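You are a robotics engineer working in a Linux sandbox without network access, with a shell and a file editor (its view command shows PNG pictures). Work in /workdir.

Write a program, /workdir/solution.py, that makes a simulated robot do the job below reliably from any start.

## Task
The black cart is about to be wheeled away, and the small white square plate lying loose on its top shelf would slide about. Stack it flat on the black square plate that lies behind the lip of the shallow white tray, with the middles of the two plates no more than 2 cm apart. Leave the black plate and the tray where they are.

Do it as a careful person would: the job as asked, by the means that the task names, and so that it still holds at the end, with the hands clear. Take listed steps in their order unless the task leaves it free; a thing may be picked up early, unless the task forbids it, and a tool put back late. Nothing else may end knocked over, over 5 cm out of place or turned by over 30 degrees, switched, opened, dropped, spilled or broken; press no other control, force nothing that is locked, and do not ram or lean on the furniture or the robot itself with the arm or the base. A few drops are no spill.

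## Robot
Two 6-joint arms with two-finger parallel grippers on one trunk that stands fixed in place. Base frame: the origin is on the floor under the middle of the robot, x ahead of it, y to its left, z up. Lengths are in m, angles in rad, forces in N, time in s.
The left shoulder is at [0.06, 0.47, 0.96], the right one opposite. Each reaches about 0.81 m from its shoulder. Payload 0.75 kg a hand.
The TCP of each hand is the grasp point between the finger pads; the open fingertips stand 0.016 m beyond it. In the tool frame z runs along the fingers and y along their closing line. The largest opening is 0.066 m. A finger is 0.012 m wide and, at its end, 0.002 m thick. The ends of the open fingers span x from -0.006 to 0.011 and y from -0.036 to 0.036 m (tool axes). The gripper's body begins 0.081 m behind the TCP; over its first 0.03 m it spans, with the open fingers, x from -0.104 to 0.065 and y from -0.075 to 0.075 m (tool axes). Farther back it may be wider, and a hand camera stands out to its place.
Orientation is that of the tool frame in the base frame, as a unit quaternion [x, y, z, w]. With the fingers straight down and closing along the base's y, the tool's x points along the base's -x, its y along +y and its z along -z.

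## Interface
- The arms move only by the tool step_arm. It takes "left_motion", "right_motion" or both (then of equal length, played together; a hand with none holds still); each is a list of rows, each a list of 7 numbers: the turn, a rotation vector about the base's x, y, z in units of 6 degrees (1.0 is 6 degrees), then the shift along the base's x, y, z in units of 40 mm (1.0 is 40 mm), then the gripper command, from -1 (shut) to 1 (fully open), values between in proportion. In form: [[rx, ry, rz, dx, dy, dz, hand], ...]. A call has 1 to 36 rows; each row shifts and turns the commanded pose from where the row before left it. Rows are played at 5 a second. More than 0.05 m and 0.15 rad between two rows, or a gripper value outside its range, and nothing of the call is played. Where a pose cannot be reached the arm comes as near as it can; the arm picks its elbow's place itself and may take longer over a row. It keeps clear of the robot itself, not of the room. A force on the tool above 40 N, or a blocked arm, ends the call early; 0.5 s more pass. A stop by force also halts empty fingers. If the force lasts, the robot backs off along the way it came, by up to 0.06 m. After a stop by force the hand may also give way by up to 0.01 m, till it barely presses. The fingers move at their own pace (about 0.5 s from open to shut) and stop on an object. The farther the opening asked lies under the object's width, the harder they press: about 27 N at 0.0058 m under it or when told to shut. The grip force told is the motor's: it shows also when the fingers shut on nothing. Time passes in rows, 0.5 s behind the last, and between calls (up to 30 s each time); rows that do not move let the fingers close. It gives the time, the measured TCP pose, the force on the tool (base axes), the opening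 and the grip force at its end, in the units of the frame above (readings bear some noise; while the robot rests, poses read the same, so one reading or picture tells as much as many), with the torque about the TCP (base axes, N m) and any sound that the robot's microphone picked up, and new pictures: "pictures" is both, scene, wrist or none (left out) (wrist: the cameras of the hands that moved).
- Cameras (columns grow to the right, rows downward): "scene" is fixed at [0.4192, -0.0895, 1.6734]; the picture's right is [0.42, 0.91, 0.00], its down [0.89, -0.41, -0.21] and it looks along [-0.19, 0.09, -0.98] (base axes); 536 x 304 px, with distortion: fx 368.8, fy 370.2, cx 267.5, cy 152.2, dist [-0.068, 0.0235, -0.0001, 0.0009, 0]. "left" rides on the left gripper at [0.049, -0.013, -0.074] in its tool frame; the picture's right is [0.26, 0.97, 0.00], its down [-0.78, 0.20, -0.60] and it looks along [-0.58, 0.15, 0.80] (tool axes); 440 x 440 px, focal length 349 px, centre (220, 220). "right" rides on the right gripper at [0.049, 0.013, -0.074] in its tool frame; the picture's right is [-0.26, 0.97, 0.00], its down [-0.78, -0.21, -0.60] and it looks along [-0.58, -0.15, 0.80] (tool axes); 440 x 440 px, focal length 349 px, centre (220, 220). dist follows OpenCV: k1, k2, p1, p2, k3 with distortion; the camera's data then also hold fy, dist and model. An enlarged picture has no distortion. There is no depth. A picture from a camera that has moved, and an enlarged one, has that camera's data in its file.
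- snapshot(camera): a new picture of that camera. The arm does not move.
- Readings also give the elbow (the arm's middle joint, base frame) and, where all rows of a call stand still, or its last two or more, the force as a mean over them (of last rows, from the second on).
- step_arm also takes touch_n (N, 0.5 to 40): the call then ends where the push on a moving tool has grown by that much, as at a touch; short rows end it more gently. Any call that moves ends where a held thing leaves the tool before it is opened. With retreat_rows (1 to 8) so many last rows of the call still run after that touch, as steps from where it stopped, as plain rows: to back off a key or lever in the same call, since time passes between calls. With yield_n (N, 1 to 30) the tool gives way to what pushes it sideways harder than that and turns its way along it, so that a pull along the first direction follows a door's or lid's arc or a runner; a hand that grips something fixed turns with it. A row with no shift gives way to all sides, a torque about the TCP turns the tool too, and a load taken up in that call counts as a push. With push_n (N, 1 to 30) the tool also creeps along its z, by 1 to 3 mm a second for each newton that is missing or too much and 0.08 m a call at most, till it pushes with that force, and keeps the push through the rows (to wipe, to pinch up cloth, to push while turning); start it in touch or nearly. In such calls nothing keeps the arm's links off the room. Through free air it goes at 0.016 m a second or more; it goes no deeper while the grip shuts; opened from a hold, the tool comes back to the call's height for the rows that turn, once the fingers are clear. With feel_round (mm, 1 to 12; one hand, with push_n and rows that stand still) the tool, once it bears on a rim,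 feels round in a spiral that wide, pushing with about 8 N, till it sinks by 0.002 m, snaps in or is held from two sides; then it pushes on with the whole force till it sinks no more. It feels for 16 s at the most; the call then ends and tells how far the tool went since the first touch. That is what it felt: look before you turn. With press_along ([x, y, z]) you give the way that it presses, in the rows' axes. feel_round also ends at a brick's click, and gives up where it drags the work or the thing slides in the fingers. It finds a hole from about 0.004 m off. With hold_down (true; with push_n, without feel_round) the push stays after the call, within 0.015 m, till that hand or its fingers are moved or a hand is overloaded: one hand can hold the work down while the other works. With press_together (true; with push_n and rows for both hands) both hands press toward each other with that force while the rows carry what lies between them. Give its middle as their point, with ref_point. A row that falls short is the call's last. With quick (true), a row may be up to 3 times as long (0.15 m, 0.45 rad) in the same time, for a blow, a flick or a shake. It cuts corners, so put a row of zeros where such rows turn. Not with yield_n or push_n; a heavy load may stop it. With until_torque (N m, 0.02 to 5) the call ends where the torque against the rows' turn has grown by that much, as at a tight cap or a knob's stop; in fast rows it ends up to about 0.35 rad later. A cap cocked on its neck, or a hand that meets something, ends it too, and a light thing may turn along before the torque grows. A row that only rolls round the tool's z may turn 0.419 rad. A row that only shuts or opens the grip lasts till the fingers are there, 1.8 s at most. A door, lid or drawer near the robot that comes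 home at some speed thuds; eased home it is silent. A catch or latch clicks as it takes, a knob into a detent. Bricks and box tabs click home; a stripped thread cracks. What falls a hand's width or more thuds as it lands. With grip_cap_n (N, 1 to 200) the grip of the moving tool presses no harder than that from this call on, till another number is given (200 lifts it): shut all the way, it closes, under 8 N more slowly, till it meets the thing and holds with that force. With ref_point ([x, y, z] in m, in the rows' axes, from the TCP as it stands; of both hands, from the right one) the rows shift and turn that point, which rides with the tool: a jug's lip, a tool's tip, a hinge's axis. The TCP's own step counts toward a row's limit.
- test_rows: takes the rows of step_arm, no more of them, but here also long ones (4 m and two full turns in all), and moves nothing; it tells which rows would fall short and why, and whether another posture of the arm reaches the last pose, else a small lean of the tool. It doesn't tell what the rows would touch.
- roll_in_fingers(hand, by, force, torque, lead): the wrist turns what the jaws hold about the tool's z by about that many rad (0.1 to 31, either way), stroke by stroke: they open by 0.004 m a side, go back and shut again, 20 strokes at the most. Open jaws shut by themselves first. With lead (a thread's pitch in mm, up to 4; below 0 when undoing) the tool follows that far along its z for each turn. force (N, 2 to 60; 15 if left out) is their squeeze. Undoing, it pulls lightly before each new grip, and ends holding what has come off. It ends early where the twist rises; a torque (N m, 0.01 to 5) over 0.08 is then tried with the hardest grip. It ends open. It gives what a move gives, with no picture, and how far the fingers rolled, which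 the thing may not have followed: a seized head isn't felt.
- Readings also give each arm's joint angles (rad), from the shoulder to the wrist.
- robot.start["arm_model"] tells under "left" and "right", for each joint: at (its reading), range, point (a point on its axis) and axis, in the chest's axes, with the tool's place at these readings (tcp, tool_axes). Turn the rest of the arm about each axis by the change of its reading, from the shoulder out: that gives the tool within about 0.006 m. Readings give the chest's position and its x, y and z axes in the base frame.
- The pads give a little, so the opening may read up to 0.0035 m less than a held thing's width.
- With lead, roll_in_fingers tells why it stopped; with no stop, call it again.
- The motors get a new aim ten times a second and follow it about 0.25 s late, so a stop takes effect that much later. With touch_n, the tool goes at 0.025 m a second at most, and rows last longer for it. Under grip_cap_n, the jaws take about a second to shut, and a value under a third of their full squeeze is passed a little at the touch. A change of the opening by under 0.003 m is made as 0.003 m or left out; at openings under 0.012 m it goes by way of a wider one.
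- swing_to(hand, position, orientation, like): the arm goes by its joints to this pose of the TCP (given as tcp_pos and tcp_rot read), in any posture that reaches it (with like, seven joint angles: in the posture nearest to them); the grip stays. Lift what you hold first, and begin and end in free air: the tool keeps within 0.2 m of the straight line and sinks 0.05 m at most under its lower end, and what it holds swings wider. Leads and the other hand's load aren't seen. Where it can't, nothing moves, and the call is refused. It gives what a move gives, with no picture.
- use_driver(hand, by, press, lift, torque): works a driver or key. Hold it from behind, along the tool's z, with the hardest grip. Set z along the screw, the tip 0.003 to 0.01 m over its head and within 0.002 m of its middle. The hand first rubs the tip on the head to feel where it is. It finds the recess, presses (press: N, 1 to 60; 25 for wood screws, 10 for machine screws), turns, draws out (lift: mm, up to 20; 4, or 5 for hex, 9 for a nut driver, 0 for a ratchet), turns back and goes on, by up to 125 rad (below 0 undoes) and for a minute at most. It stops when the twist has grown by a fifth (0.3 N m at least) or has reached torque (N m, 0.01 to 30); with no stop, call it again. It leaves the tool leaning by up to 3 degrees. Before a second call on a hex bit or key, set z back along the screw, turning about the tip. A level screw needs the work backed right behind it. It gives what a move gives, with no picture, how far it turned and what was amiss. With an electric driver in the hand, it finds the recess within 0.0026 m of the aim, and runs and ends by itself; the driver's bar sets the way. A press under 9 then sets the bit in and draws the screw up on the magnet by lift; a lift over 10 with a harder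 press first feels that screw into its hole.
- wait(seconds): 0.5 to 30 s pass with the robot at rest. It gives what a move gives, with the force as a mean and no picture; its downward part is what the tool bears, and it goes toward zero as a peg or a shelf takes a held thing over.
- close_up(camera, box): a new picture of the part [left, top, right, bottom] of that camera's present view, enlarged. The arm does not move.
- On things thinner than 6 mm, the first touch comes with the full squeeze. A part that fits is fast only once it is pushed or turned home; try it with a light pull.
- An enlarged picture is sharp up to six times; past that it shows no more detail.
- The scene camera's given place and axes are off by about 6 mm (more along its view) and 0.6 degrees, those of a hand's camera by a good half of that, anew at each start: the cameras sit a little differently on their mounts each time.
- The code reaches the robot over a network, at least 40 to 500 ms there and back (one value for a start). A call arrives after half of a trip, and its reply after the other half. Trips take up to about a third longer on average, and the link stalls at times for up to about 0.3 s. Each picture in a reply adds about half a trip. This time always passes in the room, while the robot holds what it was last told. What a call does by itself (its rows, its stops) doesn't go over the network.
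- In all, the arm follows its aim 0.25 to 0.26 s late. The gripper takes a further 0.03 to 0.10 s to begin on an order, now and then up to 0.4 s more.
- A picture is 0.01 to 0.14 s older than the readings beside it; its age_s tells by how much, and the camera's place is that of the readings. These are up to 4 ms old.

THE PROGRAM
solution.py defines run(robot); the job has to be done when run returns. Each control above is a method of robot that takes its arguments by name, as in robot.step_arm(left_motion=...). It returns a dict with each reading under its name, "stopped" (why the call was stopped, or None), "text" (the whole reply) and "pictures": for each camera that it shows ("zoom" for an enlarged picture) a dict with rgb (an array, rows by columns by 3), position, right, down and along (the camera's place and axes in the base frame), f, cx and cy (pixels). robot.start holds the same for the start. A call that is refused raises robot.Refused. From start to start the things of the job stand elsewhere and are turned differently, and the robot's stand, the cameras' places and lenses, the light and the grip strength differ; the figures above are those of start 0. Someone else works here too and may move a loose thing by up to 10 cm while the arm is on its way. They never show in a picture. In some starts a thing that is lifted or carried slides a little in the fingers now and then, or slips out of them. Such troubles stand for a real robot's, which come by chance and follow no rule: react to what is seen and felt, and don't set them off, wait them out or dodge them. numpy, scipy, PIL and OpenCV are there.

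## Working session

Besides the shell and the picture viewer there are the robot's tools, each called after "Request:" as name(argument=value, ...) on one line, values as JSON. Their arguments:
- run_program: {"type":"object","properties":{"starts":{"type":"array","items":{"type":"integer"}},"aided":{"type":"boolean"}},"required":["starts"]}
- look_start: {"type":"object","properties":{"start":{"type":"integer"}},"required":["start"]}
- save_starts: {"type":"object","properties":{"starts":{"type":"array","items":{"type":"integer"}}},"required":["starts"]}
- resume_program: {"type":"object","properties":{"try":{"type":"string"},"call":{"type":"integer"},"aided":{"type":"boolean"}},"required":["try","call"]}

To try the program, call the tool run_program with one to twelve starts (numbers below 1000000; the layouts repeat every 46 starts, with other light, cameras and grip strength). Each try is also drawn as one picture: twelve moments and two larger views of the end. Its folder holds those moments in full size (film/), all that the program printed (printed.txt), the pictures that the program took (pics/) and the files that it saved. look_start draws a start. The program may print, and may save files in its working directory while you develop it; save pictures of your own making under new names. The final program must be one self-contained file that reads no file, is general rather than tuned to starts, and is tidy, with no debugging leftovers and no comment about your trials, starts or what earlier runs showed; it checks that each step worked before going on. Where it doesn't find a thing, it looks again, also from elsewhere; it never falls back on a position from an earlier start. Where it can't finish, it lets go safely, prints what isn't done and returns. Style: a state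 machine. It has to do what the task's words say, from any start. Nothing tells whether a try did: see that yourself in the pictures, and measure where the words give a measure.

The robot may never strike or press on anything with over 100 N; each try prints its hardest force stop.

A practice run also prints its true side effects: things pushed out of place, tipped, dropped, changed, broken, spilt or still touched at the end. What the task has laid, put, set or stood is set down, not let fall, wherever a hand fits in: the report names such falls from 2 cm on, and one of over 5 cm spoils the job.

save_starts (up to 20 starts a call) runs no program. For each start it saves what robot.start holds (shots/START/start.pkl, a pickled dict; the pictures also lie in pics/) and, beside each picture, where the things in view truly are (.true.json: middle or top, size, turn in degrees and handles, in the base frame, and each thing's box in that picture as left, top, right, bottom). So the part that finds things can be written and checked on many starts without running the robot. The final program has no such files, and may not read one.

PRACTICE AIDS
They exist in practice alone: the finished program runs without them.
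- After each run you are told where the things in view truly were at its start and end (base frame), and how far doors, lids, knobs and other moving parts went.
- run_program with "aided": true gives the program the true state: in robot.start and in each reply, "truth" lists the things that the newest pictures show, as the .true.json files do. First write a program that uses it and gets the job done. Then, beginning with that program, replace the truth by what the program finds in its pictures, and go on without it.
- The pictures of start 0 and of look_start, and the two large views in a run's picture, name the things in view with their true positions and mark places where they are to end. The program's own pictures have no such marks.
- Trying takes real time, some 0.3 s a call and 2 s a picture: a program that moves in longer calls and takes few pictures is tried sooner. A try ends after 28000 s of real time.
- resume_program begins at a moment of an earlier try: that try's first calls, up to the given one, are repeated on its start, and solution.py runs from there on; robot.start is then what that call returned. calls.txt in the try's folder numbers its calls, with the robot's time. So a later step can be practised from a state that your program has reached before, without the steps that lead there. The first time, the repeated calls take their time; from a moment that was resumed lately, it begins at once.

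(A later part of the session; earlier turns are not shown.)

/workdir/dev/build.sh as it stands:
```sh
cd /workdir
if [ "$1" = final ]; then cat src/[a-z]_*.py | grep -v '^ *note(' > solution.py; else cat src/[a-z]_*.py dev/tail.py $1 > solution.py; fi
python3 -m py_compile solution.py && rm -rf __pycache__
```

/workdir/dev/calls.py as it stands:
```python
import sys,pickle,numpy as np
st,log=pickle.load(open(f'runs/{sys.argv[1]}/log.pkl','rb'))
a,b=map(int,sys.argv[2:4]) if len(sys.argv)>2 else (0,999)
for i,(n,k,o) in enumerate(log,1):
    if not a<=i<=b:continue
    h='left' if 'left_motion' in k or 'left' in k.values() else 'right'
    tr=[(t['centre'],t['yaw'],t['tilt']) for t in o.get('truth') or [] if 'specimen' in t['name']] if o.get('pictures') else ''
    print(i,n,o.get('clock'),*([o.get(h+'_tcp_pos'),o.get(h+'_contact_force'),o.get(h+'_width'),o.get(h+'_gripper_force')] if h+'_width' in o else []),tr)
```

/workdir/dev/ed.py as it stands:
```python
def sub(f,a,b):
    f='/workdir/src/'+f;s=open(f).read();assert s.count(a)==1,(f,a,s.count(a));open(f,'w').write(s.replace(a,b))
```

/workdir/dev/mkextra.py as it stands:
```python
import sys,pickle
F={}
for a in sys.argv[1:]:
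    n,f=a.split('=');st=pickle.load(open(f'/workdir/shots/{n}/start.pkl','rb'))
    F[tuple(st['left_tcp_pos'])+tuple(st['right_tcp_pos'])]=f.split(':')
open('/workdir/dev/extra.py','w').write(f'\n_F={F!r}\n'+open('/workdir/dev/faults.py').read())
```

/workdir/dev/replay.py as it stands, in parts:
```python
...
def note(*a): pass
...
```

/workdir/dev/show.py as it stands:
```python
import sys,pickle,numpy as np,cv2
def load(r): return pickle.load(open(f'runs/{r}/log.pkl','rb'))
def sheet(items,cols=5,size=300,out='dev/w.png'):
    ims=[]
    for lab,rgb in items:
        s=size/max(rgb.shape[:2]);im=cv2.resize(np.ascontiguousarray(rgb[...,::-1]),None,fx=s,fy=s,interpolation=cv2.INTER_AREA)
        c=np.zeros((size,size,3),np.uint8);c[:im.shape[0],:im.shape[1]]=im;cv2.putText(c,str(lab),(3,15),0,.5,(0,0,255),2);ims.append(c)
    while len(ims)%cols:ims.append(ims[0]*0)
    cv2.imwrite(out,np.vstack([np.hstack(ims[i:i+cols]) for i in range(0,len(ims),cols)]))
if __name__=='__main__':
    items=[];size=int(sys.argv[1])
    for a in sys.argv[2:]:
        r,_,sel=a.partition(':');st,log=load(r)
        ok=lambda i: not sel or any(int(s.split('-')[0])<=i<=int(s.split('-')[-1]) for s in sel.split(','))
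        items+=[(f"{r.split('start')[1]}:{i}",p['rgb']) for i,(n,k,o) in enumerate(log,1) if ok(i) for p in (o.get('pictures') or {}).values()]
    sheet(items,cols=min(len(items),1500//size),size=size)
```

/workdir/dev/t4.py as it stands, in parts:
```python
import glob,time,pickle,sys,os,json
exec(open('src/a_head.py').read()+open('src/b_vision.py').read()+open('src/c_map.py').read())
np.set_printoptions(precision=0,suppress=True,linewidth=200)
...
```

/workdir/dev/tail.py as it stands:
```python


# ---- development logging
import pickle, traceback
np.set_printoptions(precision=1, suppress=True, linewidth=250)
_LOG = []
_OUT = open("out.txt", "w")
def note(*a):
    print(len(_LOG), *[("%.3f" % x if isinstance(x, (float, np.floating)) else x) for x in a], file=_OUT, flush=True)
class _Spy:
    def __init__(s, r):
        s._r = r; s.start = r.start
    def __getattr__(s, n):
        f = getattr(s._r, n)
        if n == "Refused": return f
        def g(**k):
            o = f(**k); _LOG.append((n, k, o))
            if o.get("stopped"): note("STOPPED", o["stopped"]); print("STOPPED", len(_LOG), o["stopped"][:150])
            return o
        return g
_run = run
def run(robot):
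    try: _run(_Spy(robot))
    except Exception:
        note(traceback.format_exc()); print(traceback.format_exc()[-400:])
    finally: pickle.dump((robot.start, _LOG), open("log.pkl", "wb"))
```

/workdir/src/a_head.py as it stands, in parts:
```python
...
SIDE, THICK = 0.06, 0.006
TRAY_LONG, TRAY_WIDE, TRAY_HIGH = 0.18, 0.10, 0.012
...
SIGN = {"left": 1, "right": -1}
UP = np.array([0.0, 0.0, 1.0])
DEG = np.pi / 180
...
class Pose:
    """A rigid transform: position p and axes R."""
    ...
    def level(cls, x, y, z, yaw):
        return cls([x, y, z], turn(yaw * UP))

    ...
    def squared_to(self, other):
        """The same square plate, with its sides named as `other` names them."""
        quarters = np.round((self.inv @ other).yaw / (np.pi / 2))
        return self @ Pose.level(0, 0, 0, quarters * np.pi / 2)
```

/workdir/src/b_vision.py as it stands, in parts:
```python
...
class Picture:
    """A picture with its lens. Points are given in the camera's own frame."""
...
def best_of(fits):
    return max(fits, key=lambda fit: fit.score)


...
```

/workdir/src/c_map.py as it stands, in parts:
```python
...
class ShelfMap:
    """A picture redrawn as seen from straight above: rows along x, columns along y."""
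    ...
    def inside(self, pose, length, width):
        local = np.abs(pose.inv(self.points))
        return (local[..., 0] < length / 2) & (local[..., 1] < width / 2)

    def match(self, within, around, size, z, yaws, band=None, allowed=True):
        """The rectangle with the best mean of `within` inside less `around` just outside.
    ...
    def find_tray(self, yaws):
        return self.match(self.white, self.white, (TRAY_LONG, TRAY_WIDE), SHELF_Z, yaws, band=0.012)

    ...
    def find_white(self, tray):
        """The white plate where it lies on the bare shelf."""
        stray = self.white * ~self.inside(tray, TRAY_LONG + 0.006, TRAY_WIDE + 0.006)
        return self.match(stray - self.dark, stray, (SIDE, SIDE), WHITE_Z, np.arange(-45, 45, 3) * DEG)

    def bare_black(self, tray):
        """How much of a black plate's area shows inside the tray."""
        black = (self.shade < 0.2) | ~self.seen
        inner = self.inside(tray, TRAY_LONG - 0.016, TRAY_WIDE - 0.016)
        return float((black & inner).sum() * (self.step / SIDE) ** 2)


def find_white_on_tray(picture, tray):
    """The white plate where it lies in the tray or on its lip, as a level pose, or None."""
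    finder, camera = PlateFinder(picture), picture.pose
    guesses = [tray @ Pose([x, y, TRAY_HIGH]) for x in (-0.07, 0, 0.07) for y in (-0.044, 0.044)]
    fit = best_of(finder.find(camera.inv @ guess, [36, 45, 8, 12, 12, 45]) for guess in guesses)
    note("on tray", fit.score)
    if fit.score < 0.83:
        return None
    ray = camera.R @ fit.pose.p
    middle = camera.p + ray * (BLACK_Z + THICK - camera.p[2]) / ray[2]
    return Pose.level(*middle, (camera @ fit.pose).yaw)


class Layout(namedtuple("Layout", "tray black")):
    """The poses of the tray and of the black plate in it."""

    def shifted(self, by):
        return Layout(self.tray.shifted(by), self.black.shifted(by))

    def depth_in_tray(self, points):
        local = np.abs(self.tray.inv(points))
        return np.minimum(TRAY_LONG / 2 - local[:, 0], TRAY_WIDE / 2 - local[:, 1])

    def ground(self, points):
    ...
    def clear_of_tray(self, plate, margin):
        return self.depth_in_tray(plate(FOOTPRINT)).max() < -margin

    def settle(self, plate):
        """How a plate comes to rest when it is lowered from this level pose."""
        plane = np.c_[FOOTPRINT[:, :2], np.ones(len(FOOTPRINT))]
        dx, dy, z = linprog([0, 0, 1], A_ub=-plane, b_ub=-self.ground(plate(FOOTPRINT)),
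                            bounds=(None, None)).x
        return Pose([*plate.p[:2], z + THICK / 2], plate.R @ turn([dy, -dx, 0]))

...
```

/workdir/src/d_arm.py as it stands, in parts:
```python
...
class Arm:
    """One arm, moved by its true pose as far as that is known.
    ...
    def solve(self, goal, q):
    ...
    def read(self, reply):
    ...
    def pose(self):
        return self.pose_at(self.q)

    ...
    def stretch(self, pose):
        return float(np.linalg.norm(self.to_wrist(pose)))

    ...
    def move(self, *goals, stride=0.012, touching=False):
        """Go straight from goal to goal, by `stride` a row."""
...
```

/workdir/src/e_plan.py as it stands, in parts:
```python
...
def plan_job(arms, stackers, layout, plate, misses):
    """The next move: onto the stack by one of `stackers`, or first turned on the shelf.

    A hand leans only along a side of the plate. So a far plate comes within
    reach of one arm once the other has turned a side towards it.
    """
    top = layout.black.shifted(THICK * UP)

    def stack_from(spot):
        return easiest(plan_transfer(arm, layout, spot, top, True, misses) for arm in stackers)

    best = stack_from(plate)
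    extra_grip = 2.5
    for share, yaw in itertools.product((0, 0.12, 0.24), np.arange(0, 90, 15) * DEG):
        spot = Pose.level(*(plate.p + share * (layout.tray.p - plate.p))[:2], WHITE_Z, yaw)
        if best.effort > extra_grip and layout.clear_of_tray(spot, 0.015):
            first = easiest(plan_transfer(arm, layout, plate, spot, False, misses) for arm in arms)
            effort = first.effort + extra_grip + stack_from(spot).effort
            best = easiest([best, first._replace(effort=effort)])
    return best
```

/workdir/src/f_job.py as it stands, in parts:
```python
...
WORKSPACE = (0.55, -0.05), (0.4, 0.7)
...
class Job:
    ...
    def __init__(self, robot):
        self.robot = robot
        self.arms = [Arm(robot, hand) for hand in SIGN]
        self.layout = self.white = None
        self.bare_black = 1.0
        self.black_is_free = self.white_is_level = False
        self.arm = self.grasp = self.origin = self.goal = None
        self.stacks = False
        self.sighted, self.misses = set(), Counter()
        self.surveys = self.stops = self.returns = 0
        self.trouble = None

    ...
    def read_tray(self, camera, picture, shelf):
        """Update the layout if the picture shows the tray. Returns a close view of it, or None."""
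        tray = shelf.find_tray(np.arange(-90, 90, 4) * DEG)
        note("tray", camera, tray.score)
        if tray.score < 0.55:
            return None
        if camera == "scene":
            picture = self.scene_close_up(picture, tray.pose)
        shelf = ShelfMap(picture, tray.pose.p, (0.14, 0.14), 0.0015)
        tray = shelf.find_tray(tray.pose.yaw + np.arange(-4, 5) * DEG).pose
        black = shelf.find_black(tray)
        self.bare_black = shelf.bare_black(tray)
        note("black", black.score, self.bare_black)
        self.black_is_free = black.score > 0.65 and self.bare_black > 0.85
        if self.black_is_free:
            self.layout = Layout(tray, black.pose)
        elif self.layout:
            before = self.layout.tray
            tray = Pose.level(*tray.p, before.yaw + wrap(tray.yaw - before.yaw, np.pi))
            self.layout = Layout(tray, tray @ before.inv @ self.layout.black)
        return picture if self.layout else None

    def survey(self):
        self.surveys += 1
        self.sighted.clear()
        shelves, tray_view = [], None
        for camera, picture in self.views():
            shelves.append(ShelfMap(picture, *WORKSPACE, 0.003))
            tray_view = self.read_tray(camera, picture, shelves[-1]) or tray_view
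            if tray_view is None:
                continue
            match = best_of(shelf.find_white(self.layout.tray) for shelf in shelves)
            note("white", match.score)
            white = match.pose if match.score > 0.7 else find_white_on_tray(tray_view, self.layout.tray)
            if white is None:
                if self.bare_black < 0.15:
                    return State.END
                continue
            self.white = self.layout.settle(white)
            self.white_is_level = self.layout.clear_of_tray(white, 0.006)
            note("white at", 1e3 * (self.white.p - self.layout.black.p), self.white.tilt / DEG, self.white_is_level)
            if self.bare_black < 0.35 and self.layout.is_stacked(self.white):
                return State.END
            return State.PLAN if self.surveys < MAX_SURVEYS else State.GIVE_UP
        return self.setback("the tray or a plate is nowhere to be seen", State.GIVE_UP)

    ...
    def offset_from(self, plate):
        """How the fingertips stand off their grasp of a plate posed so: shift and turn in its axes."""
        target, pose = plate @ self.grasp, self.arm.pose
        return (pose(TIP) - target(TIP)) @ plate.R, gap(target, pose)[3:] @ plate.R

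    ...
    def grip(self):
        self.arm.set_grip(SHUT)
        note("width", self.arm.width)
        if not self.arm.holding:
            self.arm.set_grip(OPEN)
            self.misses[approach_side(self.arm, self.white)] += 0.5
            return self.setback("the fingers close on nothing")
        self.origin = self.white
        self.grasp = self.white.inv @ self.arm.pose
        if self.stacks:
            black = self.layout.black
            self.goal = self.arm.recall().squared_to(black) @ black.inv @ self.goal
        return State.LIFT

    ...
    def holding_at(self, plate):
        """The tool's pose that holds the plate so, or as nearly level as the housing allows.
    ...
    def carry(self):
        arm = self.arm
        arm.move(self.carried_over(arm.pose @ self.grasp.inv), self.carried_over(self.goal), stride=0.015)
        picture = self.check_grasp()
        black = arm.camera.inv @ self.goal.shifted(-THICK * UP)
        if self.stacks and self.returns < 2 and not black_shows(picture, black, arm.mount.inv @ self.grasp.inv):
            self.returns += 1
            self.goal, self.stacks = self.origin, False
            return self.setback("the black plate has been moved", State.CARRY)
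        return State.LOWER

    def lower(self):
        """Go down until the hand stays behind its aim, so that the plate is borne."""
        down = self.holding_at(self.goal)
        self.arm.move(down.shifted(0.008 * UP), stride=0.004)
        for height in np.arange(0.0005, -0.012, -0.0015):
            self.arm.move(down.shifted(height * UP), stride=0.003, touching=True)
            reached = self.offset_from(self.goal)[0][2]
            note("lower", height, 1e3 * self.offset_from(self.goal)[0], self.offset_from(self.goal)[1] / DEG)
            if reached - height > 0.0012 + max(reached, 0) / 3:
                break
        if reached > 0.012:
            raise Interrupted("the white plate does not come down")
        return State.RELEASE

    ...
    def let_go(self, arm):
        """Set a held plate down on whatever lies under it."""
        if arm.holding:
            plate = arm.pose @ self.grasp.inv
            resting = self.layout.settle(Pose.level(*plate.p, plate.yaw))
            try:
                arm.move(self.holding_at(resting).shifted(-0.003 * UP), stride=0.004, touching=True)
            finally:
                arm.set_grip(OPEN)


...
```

```bash
cd /workdir && python3 dev/calls.py 014_start3 32 40 | cut -c1-170; python3 dev/calls.py 014_start39 21 30 | cut -c1-120; python3 dev/calls.py 014_start5 31 38 | cut -c1-120; grep -h grasp runs/014_start{39,12,25}/out.txt; tail -32 runs/014_start5/out.txt | cut -c1-100; echo; for d in runs/01[123]_*; do grep -h ' white 0' $d/out.txt | tail -1 | cut -d' ' -f3; done | sort | xargs; python3 dev/show.py 300 014_start5:1-20,35-50 014_start0:1-16,40-50
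```

```text
32 snapshot None [([0.408, -0.005, 0.88], 2.0, 0), ([0.408, -0.005, 0.857], 2.0, 0), ([0.37, -0.005, 0.856], 0.0, 0)]
33 step_arm 47.9 [0.4095, -0.0027, 0.8997] [4.5, -4.5, -5.7] 0.0588 33.6 
34 snapshot None [([0.409, -0.006, 0.883], 2.0, 0), ([0.408, -0.005, 0.857], 2.0, 0), ([0.37, -0.005, 0.856], 0.0, 0)]
35 step_arm 50.4 [0.4069, -0.0045, 0.8835] [3.7, -3.5, 5.4] 0.0588 33.0 
36 step_arm 51.8 [0.4081, -0.0053, 0.8808] [4.0, -3.9, 6.7] 0.0588 32.8 
37 step_arm 52.8 [0.4081, -0.0054, 0.8809] [2.2, -2.0, -1.2] 0.0588 33.1 
38 step_arm 54.4 [0.4081, -0.0054, 0.8809] [2.0, -2.5, -2.6] 0.0661 0.2 
39 step_arm 56.4 [0.4082, -0.0053, 0.9051] [-1.0, 0.5, -7.6] 0.0661 0.0 
40 step_arm 58.2 [0.3896, 0.0159, 1.0218] [0.2, -0.8, -7.5] 0.0661 0.1 
21 snapshot None [([0.472, 0.022, 0.88], 0.0, 0), ([0.531, -0.129, 0.857], 2.0, 0), ([0.493, -0.129, 0.856], 0.0, 0)]
22 step_arm 36.7 [0.4697, -0.004, 0.8965] [20.9, 17.2, -1.8] 0.0598 2.8 
23 step_arm 37.9 [0.4695, -0.0039, 0.8965] [17.2, 13.8, -2.7] 0.059 21.4 
24 step_arm 41.6 [0.5268, -0.1553, 0.8935] [-0.1, 1.3, -7.2] 0.059 20.7 
25 snapshot None [([0.528, -0.128, 0.881], 2.0, 1), ([0.531, -0.129, 0.857], 2.0, 0), ([0.493, -0.129, 0.856], 0.0, 0)]
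26 step_arm 44.6 [0.5285, -0.1598, 0.8798] [21.4, 8.6, -4.7] 0.059 20.9 
27 step_arm 46.4 [0.5281, -0.161, 0.8747] [6.2, 1.7, 7.7] 0.059 21.3 
28 step_arm 47.4 [0.5278, -0.1607, 0.875] [11.9, 4.9, 0.0] 0.059 21.2 
29 step_arm 49.7 [0.5278, -0.1608, 0.8747] [3.7, -0.1, -0.1] 0.066 0.1 
30 step_arm 51.9 [0.5285, -0.1617, 0.8997] [-1.3, 1.2, -9.2] 0.066 0.1 
31 step_arm 63.0 [0.3481, 0.2044, 0.8679] [0.2, 1.3, 6.3] 0.0588 28.7 
32 step_arm 65.4 [0.3475, 0.2033, 0.8921] [-0.2, -0.3, -10.6] 0.0588 29.1 
33 snapshot None [([0.348, 0.207, 0.877], 0.0, 1), ([0.408, 0.058, 0.857], 2.0, 0), ([0.37, 0.058, 0.856], 0.0, 0)]
34 step_arm 69.7 [0.3779, 0.1256, 0.8935] [-4.1, 4.4, -2.3] 0.0 20.9 
35 swing_to 70.8 [0.378, 0.1257, 0.8935] [-3.0, 3.0, -3.1] 0.0 21.2 
36 step_arm 73.2 [0.3768, 0.1261, 0.9202] [-0.2, -0.1, -8.0] 0.0 21.0 
37 step_arm 75.1 [0.3757, 0.124, 1.0216] [-0.4, 0.8, -9.5] 0.0655 0.1 
38 swing_to 77.4 [0.3359, 0.5498, 1.1122] [14.8, 4.0, 7.3] 0.0655 0.1 
21 grasp 0.886 [ 0.4  0.4  0.2 -0.1 -0.3 -0.8]
25 grasp 0.839 [ 4.8 -0.4  0.7  0.9  4.6  1.7]
21 grasp 0.886 [ 0.2  0.9  0.3 -0.2  0.1 -1.1]
25 grasp 0.871 [ 0.2 -0.  -0.3 -0.  -0.2  0.1]
21 grasp 0.856 [ 1.   0.5  0.2 -0.1 -0.3 -0.9]
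25 grasp 0.844 [-0.  -0.  -0.   0.   0.   0.1]
22 PLAN
22 plan 0.304 left True lean 10.000 back 0.000 -87.000 -88.000 0.378 0.526
22 SIGHT_PLATE
24 sight False 0.998 [ 7.1  1.9  0.3  0.1 -0.2 -1.5] 1.000
24 PLAN
24 plan 0.313 left True lean 10.000 back 0.000 -88.441 -88.000 0.382 0.526
24 DESCEND
26 sight False 0.998 [-0.5  0.  -0.3 -0.1  0.1 -0. ] 1.000
26 servo [-11.4   2.6  24.2] [ 0.5 -0.1  0.4]
28 sight False 0.954 [-0.4  0.1 -0.3 -0.2 -0.   0. ] 1.000
28 servo [ 0.5  0.2 12. ] [ 0.3 -0.4  0.2]
30 sight False 0.958 [-0.1 -0.2  0.  -0.2 -0.  -0. ] 1.000
30 servo [ 1.  -1.1 -0.3] [ 0.2 -0.1 -0.2]
30 GRIP
31 width 0.059
31 LIFT
33 grasp 0.875 [-0.  -1.2  0.2 -0.3 -0.2 -0. ]
33 CARRY
34 STOPPED stopped in row 9 (left hand): the held thing left the tool; the commanded pose is now the
34 stop stopped in row 9 (left hand): the held thing left the tool; the commanded pose is now the me
34 RECOVER
34 SURVEY
39 tray scene 0.000
42 tray scene 0.000
46 tray left 0.507
49 tray left 0.551
49 black 0.000 0.000
49 white 0.808
49 white at [-467.5  -73.    -4. ] 0.000 True
49 PLAN
49 SETBACK a plate is out of reach
49 GIVE_UP

0.376 0.412 0.413 0.436 0.438 0.442 0.453 0.454 0.458 0.468 0.468 0.470 0.478 0.478 0.480 0.495 0.496 0.497 0.501 0.505 0.510 0.512 0.515 0.540 0.543 0.543 0.545 0.554 0.563 0.572 0.572 0.589 0.592 0.599 0.618 0.655
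```

View /workdir/dev/w.png

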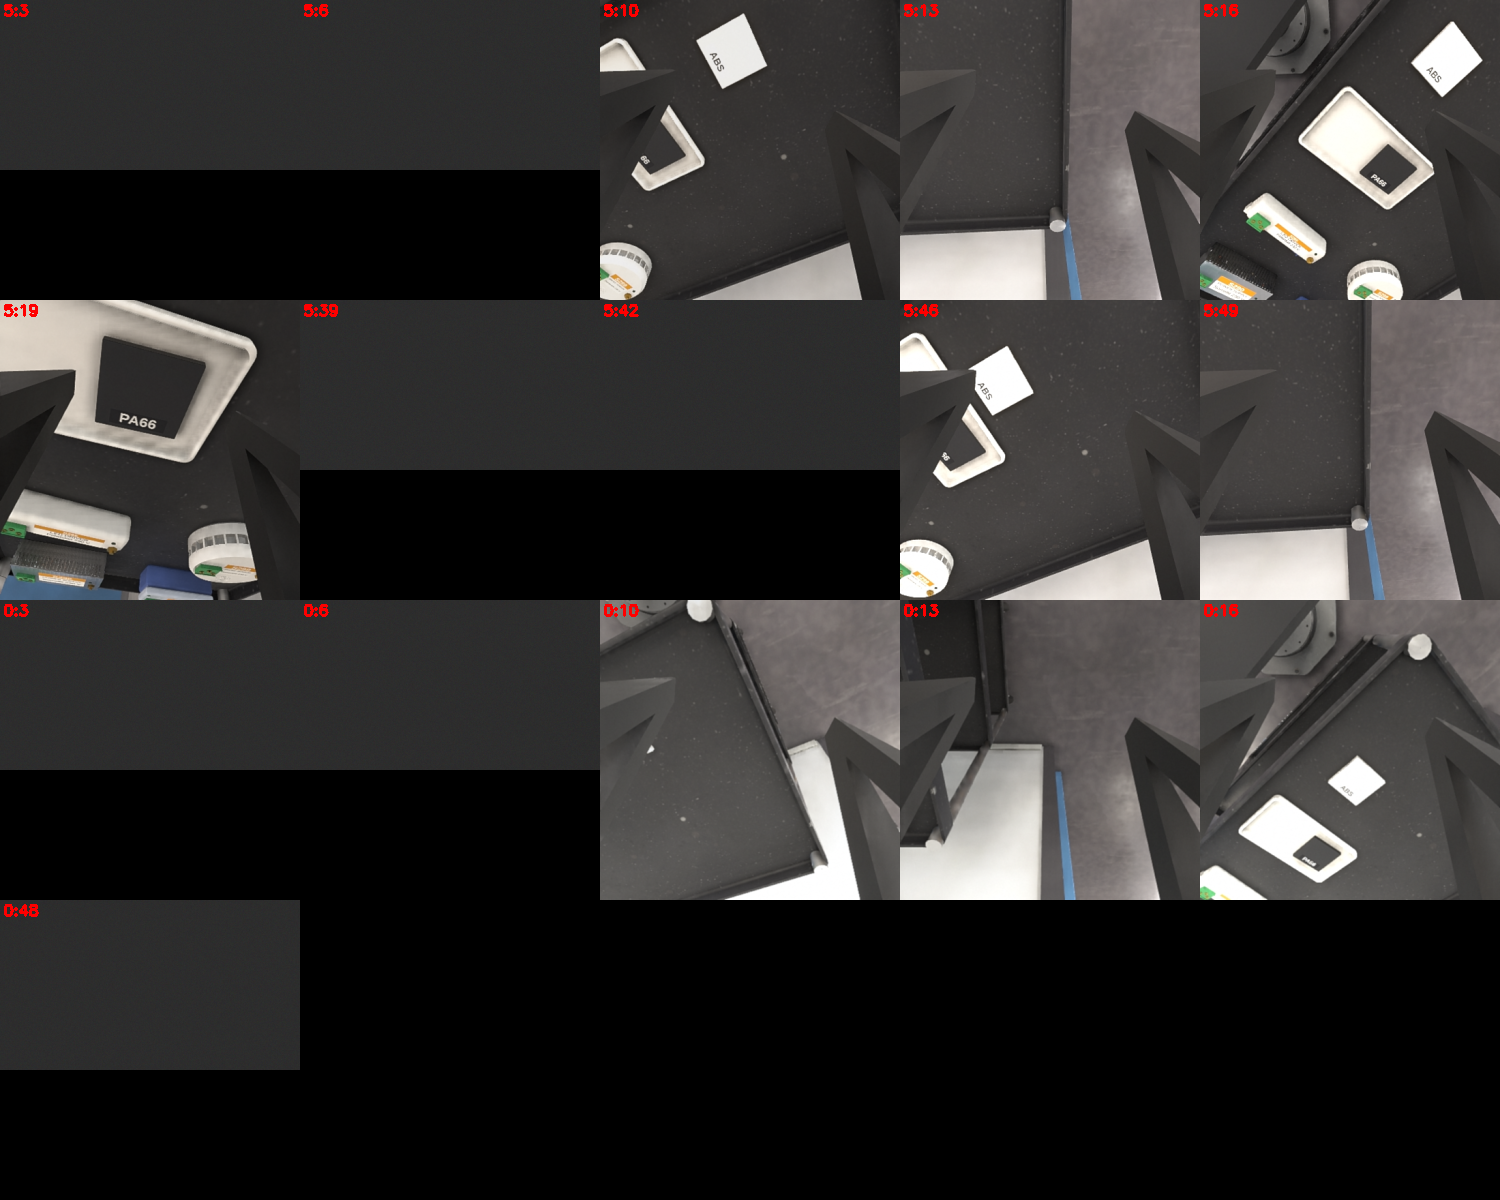

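```bash
cd /workdir && cat > dev/t9.py <<'EOF'
import glob,time,pickle,sys,os,json,types
from multiprocessing import Pool
exec(''.join(open(f).read() for f in sorted(glob.glob('src/[a-z]_*.py'))))
def one(d):
    st=pickle.load(open(d+'/start.pkl','rb'))
    return
def scores(d):
    st,log=pickle.load(open(d+'/log.pkl','rb'));R=[]
    for n,k,o in log:
        if n=='snapshot' and k['camera']=='scene':
            s=ShelfMap(Picture(o['pictures']['scene']),*WORKSPACE,.003);t=s.find_tray(np.arange(-90,90,4)*DEG)
            if t.score<.3:continue
            w=s.find_white(t.pose)
            s.white*=~s.inside(t.pose,.22,.14);t2=s.find_tray(np.arange(-90,90,4)*DEG)
            R.append((d[5:],t.score,t2.score,w.score,(w.pose.p-t.pose.p)[:2].round(2)))
    return R
with Pool(2) as p:R=sum(p.map(scores,sorted(glob.glob('runs/01[1234]_*')+glob.glob('runs/00[89]_*'))),[])
print('tray',np.sort([r[1] for r in R])[:8].round(2),'false',np.sort([r[2] for r in R])[-8:].round(2))
for r in sorted(R,key=lambda r:r[3]):
    if .57<r[3]<.81:print(r[0],'%.2f'%r[3],r[4])
EOF
python3 dev/t9.py
cat > dev/t10.py <<'EOF'
import glob,time,pickle,sys,os,json,types
from multiprocessing import Pool
exec(''.join(open(f).read() for f in sorted(glob.glob('src/[a-e]_*.py'))))
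def one(i):
    st=pickle.load(open(f'shots/{i}/start.pkl','rb'));th=json.load(open(f'shots/{i}/pics/000_scene.true.json'))['things']
    r=types.SimpleNamespace(start=st);arms=[Arm(r,h) for h in SIGN];rng=np.random.default_rng(i);R=[]
    w0,b,t=[Pose.level(*t['centre'],t['yaw']*DEG) for t in th[:3]];L=Layout(t,b)
    while len(R)<6:
        a=rng.uniform(0,7);d=rng.uniform(.04,.1)*np.array([np.cos(a),np.sin(a),0]);w=Pose.level(*(w0.p+d),rng.uniform(-.3,.3));p0=w.p
        if d[0]<-.06 or not L.clear_of_tray(w,.01):continue
        s=0
        for k in range(4):
            p=plan_job(arms,arms,L,w,Counter())
            if np.isinf(p.effort):s=1;break
            s=max(s,p.arm.stretch(p.plate@p.grasp),p.arm.stretch(p.goal@p.grasp))
            if p.stacks:break
            w=p.goal
        R.append((s,k,i,p0[:2].round(3)))
    return R
with Pool(2) as p:R=sum(p.map(one,range(43)),[])
print(len(R));[print(round(r[0],3),*r[1:]) for r in sorted(R,key=lambda r:r[0]) if r[0]>.582 or r[1]>1]
EOF
python3 dev/t10.py
```

```text
tray [0.68 0.72 0.72 0.73 0.73 0.74 0.74 0.74] false [0.49 0.49 0.5  0.5  0.51 0.52 0.53 0.54]
011_start4 0.57 [ 0.21 -0.36]
013_start7 0.57 [ 0.24 -0.37]
008_start7 0.58 [ 0.24 -0.37]
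011_start37 0.59 [ 0.22 -0.37]
009_start15 0.59 [ 0.23 -0.37]
011_start7 0.59 [ 0.23 -0.37]
009_start2 0.59 [0.   0.06]
013_start10 0.60 [-0.16  0.16]
009_start26 0.61 [-0.02  0.07]
013_start6 0.62 [ 0.24 -0.37]
013_start6 0.62 [ 0.24 -0.37]
009_start0 0.63 [0.01 0.07]
013_start2 0.63 [0.01 0.07]
014_start6 0.63 [ 0.24 -0.37]
009_start12 0.65 [0.   0.07]
011_start8 0.65 [ 0.22 -0.36]
009_start10 0.67 [-0.01  0.07]
013_start9 0.69 [0.01 0.07]
009_start22 0.70 [0.01 0.07]
009_start3 0.76 [-0.02  0.08]
013_start1 0.78 [0.01 0.08]
011_start4 0.80 [-0.02  0.15]
258
0.552 2 38 [0.512 0.16 ]
0.555 2 38 [0.553 0.13 ]
0.561 2 37 [0.569 0.133]
0.585 0 13 [ 0.58  -0.019]
0.586 1 21 [0.574 0.102]
0.587 0 15 [ 0.584 -0.007]
0.595 0 15 [0.587 0.015]
0.596 1 8 [0.615 0.026]
1 0 13 [ 0.611 -0.001]
1 0 21 [0.585 0.014]
1 0 21 [0.596 0.115]
1 0 33 [0.553 0.144]
1 0 33 [0.612 0.113]
1 0 33 [0.653 0.117]
1 0 33 [0.631 0.085]
```

```bash
cd /workdir && PYTHONPATH=dev python3 -B - <<'EOF'
from ed import sub
sub('c_map.py','''    def bare_black(self, tray):
        """How much of a black plate's area shows inside the tray."""
        black = (self.shade < 0.2) | ~self.seen
        inner = self.inside(tray, TRAY_LONG - 0.016, TRAY_WIDE - 0.016)
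        return float((black & inner).sum() * (self.step / SIDE) ** 2)
''','''    def bare_black(self, tray, black):
        """The share of the black plate that shows in the tray, or may do so out of view."""
        shows = self.inside(tray, TRAY_LONG - 0.016, TRAY_WIDE - 0.016) & (self.shade < 0.2)
        bare = np.where(self.seen, shows, self.inside(black, SIDE, SIDE))
        return float(bare.sum() * (self.step / SIDE) ** 2)
''')
sub('f_job.py','tray.score < 0.55','tray.score < 0.61')
sub('f_job.py','''        self.bare_black = shelf.bare_black(tray)
        note("black", black.score, self.bare_black)
        self.black_is_free = black.score > 0.65 and self.bare_black > 0.85
''','''        self.black_is_free = black.score > 0.65 and shelf.bare_black(tray, black.pose) > 0.85
''')
sub('f_job.py','''        return picture if self.layout else None

''','''        else:
            return None
        self.bare_black = shelf.bare_black(*self.layout)
        note("black", black.score, self.bare_black)
        return picture

    def locate_white(self, shelves, tray_view):
        """The white plate as a level pose, or None."""
        loose = best_of(shelf.find_white(self.layout.tray) for shelf in shelves)
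        note("white", loose.score)
        if loose.score > 0.77 and self.black_is_free:
            return loose.pose
        likely = loose.pose if loose.score > 0.68 and self.bare_black > 0.5 else None
        return find_white_on_tray(tray_view, self.layout.tray) or likely

''')
sub('f_job.py','''            match = best_of(shelf.find_white(self.layout.tray) for shelf in shelves)
            note("white", match.score)
            white = match.pose if match.score > 0.7 else find_white_on_tray(tray_view, self.layout.tray)
''','''            white = self.locate_white(shelves, tray_view)
''')
sub('f_job.py','''        self.origin = self.white
''','''        if self.white_is_level or self.free_spot is None:
            self.free_spot = self.white
''')
sub('f_job.py','self.grasp = self.origin = self.goal','self.grasp = self.goal = self.free_spot')
sub('f_job.py','self.goal, self.stacks = self.origin, False','self.goal, self.stacks = self.free_spot.squared_to(self.white), False')
sub('f_job.py','''            self.arm.move(down.shifted(height * UP), stride=0.003, touching=True)
''','''            before = self.offset_from(self.goal)[0][2]
            self.arm.move(down.shifted(height * UP), stride=0.003, touching=True)
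''')
sub('f_job.py','''            if reached - height > 0.0012 + max(reached, 0) / 3:
''','''            stalled = abs(before - reached) < 0.0005
            if reached - height > (0.001 if stalled else 0.006):
''')
sub('f_job.py','''            resting = self.layout.settle(Pose.level(*plate.p, plate.yaw))
            try:
                arm.move(self.holding_at(resting).shifted(-0.003 * UP), stride=0.004, touching=True)
''','''            self.goal = self.layout.settle(Pose.level(*plate.p, plate.yaw))
            try:
                self.lower()
''')
sub('e_plan.py','(0, 0.12, 0.24)','np.arange(0, 0.5, 0.12)')
EOF
python3 - <<'EOF'
import pickle,json,glob,sys
sys.path.insert(0,'dev');sys.dont_write_bytecode=True
from show import sheet
import numpy as np
I=[];P=[]
for d in glob.glob('shots/*'):
    st=pickle.load(open(d+'/start.pkl','rb'));th=json.load(open(d+'/pics/000_scene.true.json'))['things']
    P.append(st['right_tcp_pos']+st['left_tcp_pos'])
    if th[0]['centre'][1]>.17:
        print(d,th[0]['centre'],st['right_tcp_pos']);I+=[(d,st['pictures']['scene']['rgb'])]
print(np.min(P,0),np.max(P,0))
sheet(I[:6],cols=3,size=536)
EOF
```

```text
shots/5 [0.35, 0.208, 0.853] [0.3517, -0.0372, 1.0117]
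shots/30 [0.4, 0.22, 0.853] [0.2859, -0.051, 1.0486]
shots/24 [0.35, 0.175, 0.853] [0.2826, -0.0643, 1.0753]
shots/22 [0.4, 0.234, 0.853] [0.3531, -0.0272, 1.012]
shots/999999 [0.35, 0.208, 0.853] [0.3525, -0.0331, 1.0123]
[ 0.2684 -0.4304  1.0117  0.2647 -0.0192  0.9999] [ 0.4007 -0.0272  1.1434  0.4008  0.7146  1.1189]
```

View /workdir/dev/w.png

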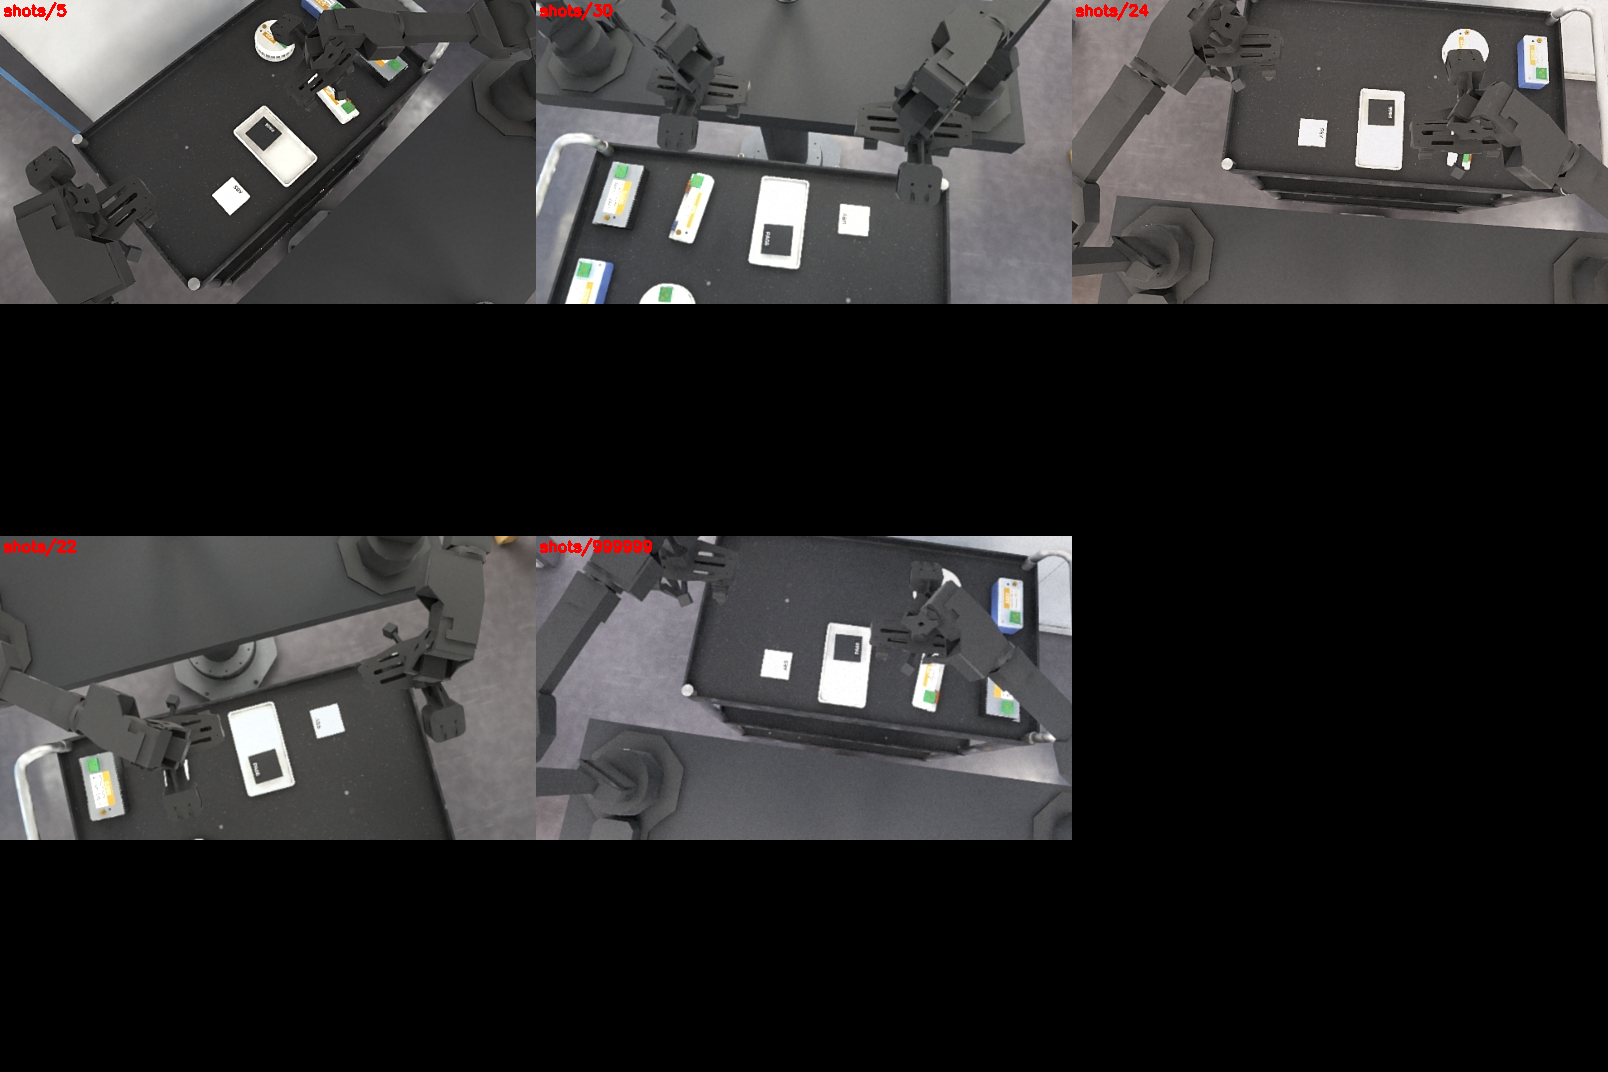

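```bash
cd /workdir && python3 - <<'EOF'
import glob,pickle,types
exec(''.join(open(f).read() for f in sorted(glob.glob('src/[a-e]_*.py'))))
def ray(pose,f,c,px,wy):
    d=pose.R@np.r_[(np.array(px)-c)/f,1];return pose.p-[0,wy,0],d
p=Picture(pickle.load(open('shots/22/start.pkl','rb'))['pictures']['scene']);A=ray(p.pose,p.f*.975,p.c,(24,262),.234)
st,log=pickle.load(open('runs/012_start123456/log.pkl','rb'));a=Arm(types.SimpleNamespace(start=st),'right');a.read(log[-3][2])
B=ray(a.camera,349,220,(207,253),.07)
t=np.linalg.solve(np.c_[A[1][1:],-B[1][1:]],(B[0]-A[0])[1:]);print(A[0]+t[0]*A[1])
EOF
python3 dev/mkextra.py 0=blind 5=blind 8=slip:0.4 33=slip:0.5 13=slip:0.6 4=slip:0.45 21=slip:0.8 9=giveup 22=goal:0.0:0.016 23=goal:-0.02:0.0 37=slip:0.3 30=slip:0.65 && sh dev/build.sh dev/extra.py
```

```text
[ 0.3950463  -0.71598291  0.7881212 ]
```

Request:
run_program(starts=[0,5,8,33,13,4,21,9,22,23,37,30], aided=true)

```text
start 0: the program ran to its end; ended at 117 s after 65 calls; force stops 0; side effects: none; picture: runs/015_start0/film.png
truly, at the start (base frame, m): plastic specimen middle [0.383, 0.02, 0.853], turned 0.0 degrees; plastic specimen middle [0.441, -0.13, 0.857], turned 2.0 degrees; specimen tray middle [0.403, -0.13, 0.856], turned 0.0 degrees; led driver middle [0.398, -0.314, 0.869], turned -8.0 degrees; smoke sensor middle [0.6, -0.316, 0.872], turned 3.0 degrees; power supply middle [0.393, -0.47, 0.871], turned -2.0 degrees; relay box middle [0.586, -0.48, 0.875], turned 0.0 degrees
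truly, at the end (base frame, m): plastic specimen middle [0.439, -0.129, 0.863], turned 2.0 degrees; plastic specimen middle [0.438, -0.128, 0.857], turned 2.0 degrees; specimen tray middle [0.403, -0.128, 0.856], turned 0.0 degrees; led driver middle [0.398, -0.312, 0.869], turned -8.0 degrees; power supply middle [0.393, -0.468, 0.871], turned -2.0 degrees; smoke sensor middle [0.6, -0.314, 0.872], turned 3.0 degrees

start 5: the program ran to its end; ended at 120 s after 60 calls; force stops 0; side effects: none; picture: runs/015_start5/film.png
truly, at the start (base frame, m): plastic specimen middle [0.35, 0.208, 0.853], turned 0.0 degrees; plastic specimen middle [0.408, 0.058, 0.857], turned 2.0 degrees; specimen tray middle [0.37, 0.058, 0.856], turned 0.0 degrees; led driver middle [0.365, -0.126, 0.869], turned -8.0 degrees; smoke sensor middle [0.567, -0.128, 0.872], turned 3.0 degrees; power supply middle [0.36, -0.282, 0.871], turned -2.0 degrees; relay box middle [0.553, -0.292, 0.875], turned 0.0 degrees
truly, at the end (base frame, m): plastic specimen middle [0.409, 0.057, 0.863], turned 1.0 degrees; plastic specimen middle [0.409, 0.057, 0.857], turned 2.0 degrees; specimen tray middle [0.37, 0.057, 0.856], turned 0.0 degrees; led driver middle [0.365, -0.126, 0.869], turned -8.0 degrees; power supply middle [0.36, -0.283, 0.871], turned -2.0 degrees; relay box middle [0.553, -0.293, 0.875], turned 0.0 degrees; smoke sensor middle [0.567, -0.128, 0.872], turned 3.0 degrees

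start 8: the program ran to its end; ended at 203 s after 92 calls; force stops 0; side effects: none; picture: runs/015_start8/film.png
truly, at the start (base frame, m): plastic specimen middle [0.564, 0.02, 0.853], turned 0.0 degrees; plastic specimen middle [0.622, -0.13, 0.857], turned 2.0 degrees; specimen tray middle [0.584, -0.13, 0.856], turned 0.0 degrees; led driver middle [0.579, -0.314, 0.869], turned -8.0 degrees; power supply middle [0.574, -0.47, 0.871], turned -2.0 degrees
truly, at the end (base frame, m): plastic specimen middle [0.624, -0.129, 0.863], turned -78.0 degrees; plastic specimen middle [0.621, -0.125, 0.857], turned 1.0 degrees; specimen tray middle [0.584, -0.127, 0.856], turned 0.0 degrees; power supply middle [0.574, -0.469, 0.871], turned -2.0 degrees; led driver middle [0.579, -0.313, 0.869], turned -8.0 degrees

start 33: the program ran to its end; ended at 133 s after 84 calls; force stops 0; side effects: none; picture: runs/015_start33/film.png
truly, at the start (base frame, m): plastic specimen middle [0.569, 0.07, 0.853], turned 0.0 degrees; plastic specimen middle [0.627, -0.08, 0.857], turned 2.0 degrees; specimen tray middle [0.589, -0.08, 0.856], turned 0.0 degrees; led driver middle [0.584, -0.264, 0.869], turned -8.0 degrees; power supply middle [0.579, -0.42, 0.871], turned -2.0 degrees
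truly, at the end (base frame, m): plastic specimen middle [0.632, -0.08, 0.863], turned -70.0 degrees; plastic specimen middle [0.628, -0.078, 0.857], turned 2.0 degrees; specimen tray middle [0.589, -0.079, 0.856], turned 0.0 degrees; power supply middle [0.579, -0.419, 0.871], turned -2.0 degrees

start 13: the program ran to its end; ended at 100 s after 56 calls; force stops 0; side effects: none; picture: runs/015_start13/film.png
truly, at the start (base frame, m): plastic specimen middle [0.522, 0.02, 0.853], turned 0.0 degrees; plastic specimen middle [0.58, -0.13, 0.857], turned 2.0 degrees; specimen tray middle [0.542, -0.13, 0.856], turned 0.0 degrees; led driver middle [0.537, -0.314, 0.869], turned -8.0 degrees; power supply middle [0.532, -0.47, 0.871], turned -2.0 degrees
truly, at the end (base frame, m): plastic specimen middle [0.582, -0.128, 0.863], turned -88.0 degrees; plastic specimen middle [0.581, -0.123, 0.857], turned 1.0 degrees; specimen tray middle [0.542, -0.128, 0.856], turned 0.0 degrees; power supply middle [0.532, -0.468, 0.871], turned -2.0 degrees; led driver middle [0.537, -0.312, 0.869], turned -8.0 degrees

start 4: the program ran to its end; ended at 154 s after 80 calls; force stops 0; side effects: none; picture: runs/015_start4/film.png
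truly, at the start (base frame, m): plastic specimen middle [0.511, 0.02, 0.853], turned 0.0 degrees; plastic specimen middle [0.569, -0.13, 0.857], turned 2.0 degrees; specimen tray middle [0.531, -0.13, 0.856], turned 0.0 degrees; led driver middle [0.526, -0.314, 0.869], turned -8.0 degrees; power supply middle [0.521, -0.47, 0.871], turned -2.0 degrees
truly, at the end (base frame, m): plastic specimen middle [0.57, -0.124, 0.863], turned 2.0 degrees; plastic specimen middle [0.57, -0.133, 0.857], turned 3.0 degrees; specimen tray middle [0.532, -0.134, 0.856], turned 1.0 degrees; power supply middle [0.521, -0.471, 0.871], turned -2.0 degrees; led driver middle [0.526, -0.315, 0.869], turned -8.0 degrees

start 21: the program ran to its end; ended at 142 s after 80 calls; force stops 0; side effects: none; picture: runs/015_start21/film.png
truly, at the start (base frame, m): plastic specimen middle [0.533, 0.07, 0.853], turned 0.0 degrees; plastic specimen middle [0.591, -0.08, 0.857], turned 2.0 degrees; specimen tray middle [0.553, -0.08, 0.856], turned 0.0 degrees; led driver middle [0.548, -0.264, 0.869], turned -8.0 degrees; power supply middle [0.543, -0.42, 0.871], turned -2.0 degrees
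truly, at the end (base frame, m): plastic specimen middle [0.593, -0.078, 0.863], turned -78.0 degrees; plastic specimen middle [0.59, -0.077, 0.857], turned 1.0 degrees; specimen tray middle [0.553, -0.08, 0.856], turned 0.0 degrees; power supply middle [0.543, -0.42, 0.871], turned -2.0 degrees; led driver middle [0.548, -0.264, 0.869], turned -8.0 degrees

start 9: the program ran to its end; ended at 43 s after 28 calls; force stops 0; side effects: none; picture: runs/015_start9/film.png
truly, at the start (base frame, m): plastic specimen middle [0.4, -0.134, 0.853], turned 0.0 degrees; plastic specimen middle [0.458, -0.284, 0.857], turned 2.0 degrees; specimen tray middle [0.42, -0.284, 0.856], turned 0.0 degrees; led driver middle [0.415, -0.468, 0.869], turned -8.0 degrees; power supply middle [0.41, -0.624, 0.871], turned -2.0 degrees; smoke sensor middle [0.617, -0.47, 0.872], turned 3.0 degrees; relay box middle [0.603, -0.634, 0.875], turned 0.0 degrees
truly, at the end (base frame, m): plastic specimen middle [0.4, -0.133, 0.853], turned 0.0 degrees; plastic specimen middle [0.458, -0.28, 0.857], turned 2.0 degrees; specimen tray middle [0.42, -0.28, 0.856], turned 0.0 degrees; power supply middle [0.41, -0.62, 0.871], turned -2.0 degrees; led driver middle [0.415, -0.463, 0.869], turned -8.0 degrees; relay box middle [0.603, -0.63, 0.875], turned 0.0 degrees; smoke sensor middle [0.617, -0.465, 0.872], turned 3.0 degrees
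Not done: the white plate is not stacked on the black one, as test.

start 22: the program ran to its end; ended at 89 s after 57 calls; force stops 0; side effects: none; picture: runs/015_start22/film.png
truly, at the start (base frame, m): plastic specimen middle [0.4, 0.234, 0.853], turned 0.0 degrees; plastic specimen middle [0.458, 0.084, 0.857], turned 2.0 degrees; specimen tray middle [0.42, 0.084, 0.856], turned 0.0 degrees; led driver middle [0.415, -0.1, 0.869], turned -8.0 degrees; power supply middle [0.41, -0.256, 0.871], turned -2.0 degrees; smoke sensor middle [0.617, -0.102, 0.872], turned 3.0 degrees; relay box middle [0.603, -0.266, 0.875], turned 0.0 degrees
truly, at the end (base frame, m): plastic specimen middle [0.458, 0.083, 0.863], turned 2.0 degrees; plastic specimen middle [0.459, 0.083, 0.857], turned 2.0 degrees; specimen tray middle [0.42, 0.084, 0.856], turned 0.0 degrees; power supply middle [0.41, -0.256, 0.871], turned -2.0 degrees

start 23: the program ran to its end; ended at 86 s after 59 calls; force stops 0; side effects: none; picture: runs/015_start23/film.png
truly, at the start (base frame, m): plastic specimen middle [0.297, 0.02, 0.853], turned 0.0 degrees; plastic specimen middle [0.355, -0.13, 0.857], turned 2.0 degrees; specimen tray middle [0.317, -0.13, 0.856], turned 0.0 degrees; led driver middle [0.312, -0.314, 0.869], turned -8.0 degrees; smoke sensor middle [0.514, -0.316, 0.872], turned 3.0 degrees; power supply middle [0.307, -0.47, 0.871], turned -2.0 degrees; relay box middle [0.5, -0.48, 0.875], turned 0.0 degrees
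truly, at the end (base frame, m): plastic specimen middle [0.354, -0.13, 0.863], turned 2.0 degrees; plastic specimen middle [0.349, -0.128, 0.857], turned 2.0 degrees; specimen tray middle [0.317, -0.128, 0.856], turned 0.0 degrees; power supply middle [0.307, -0.468, 0.871], turned -2.0 degrees; relay box middle [0.5, -0.479, 0.875], turned 0.0 degrees; led driver middle [0.312, -0.312, 0.869], turned -8.0 degrees; smoke sensor middle [0.514, -0.314, 0.872], turned 3.0 degrees

start 37: the program ran to its end; ended at 137 s after 83 calls; force stops 0; side effects: none; picture: runs/015_start37/film.png
truly, at the start (base frame, m): plastic specimen middle [0.503, 0.07, 0.853], turned 0.0 degrees; plastic specimen middle [0.561, -0.08, 0.857], turned 2.0 degrees; specimen tray middle [0.523, -0.08, 0.856], turned 0.0 degrees; led driver middle [0.518, -0.264, 0.869], turned -8.0 degrees
truly, at the end (base frame, m): plastic specimen middle [0.563, -0.081, 0.863], turned -88.0 degrees; plastic specimen middle [0.561, -0.079, 0.857], turned 2.0 degrees; specimen tray middle [0.523, -0.08, 0.856], turned 0.0 degrees; power supply middle [0.513, -0.42, 0.871], turned -2.0 degrees; led driver middle [0.518, -0.263, 0.869], turned -8.0 degrees

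start 30: the program ran to its end; ended at 103 s after 56 calls; force stops 0; side effects: none; picture: runs/015_start30/film.png
truly, at the start (base frame, m): plastic specimen middle [0.4, 0.22, 0.853], turned 0.0 degrees; plastic specimen middle [0.458, 0.07, 0.857], turned 2.0 degrees; specimen tray middle [0.42, 0.07, 0.856], turned 0.0 degrees; led driver middle [0.415, -0.114, 0.869], turned -8.0 degrees; power supply middle [0.41, -0.27, 0.871], turned -2.0 degrees; smoke sensor middle [0.617, -0.116, 0.872], turned 3.0 degrees; relay box middle [0.603, -0.28, 0.875], turned 0.0 degrees
truly, at the end (base frame, m): plastic specimen middle [0.457, 0.069, 0.863], turned 3.0 degrees; plastic specimen middle [0.455, 0.07, 0.857], turned 3.0 degrees; specimen tray middle [0.42, 0.07, 0.856], turned 0.0 degrees; power supply middle [0.41, -0.27, 0.871], turned -2.0 degrees
```

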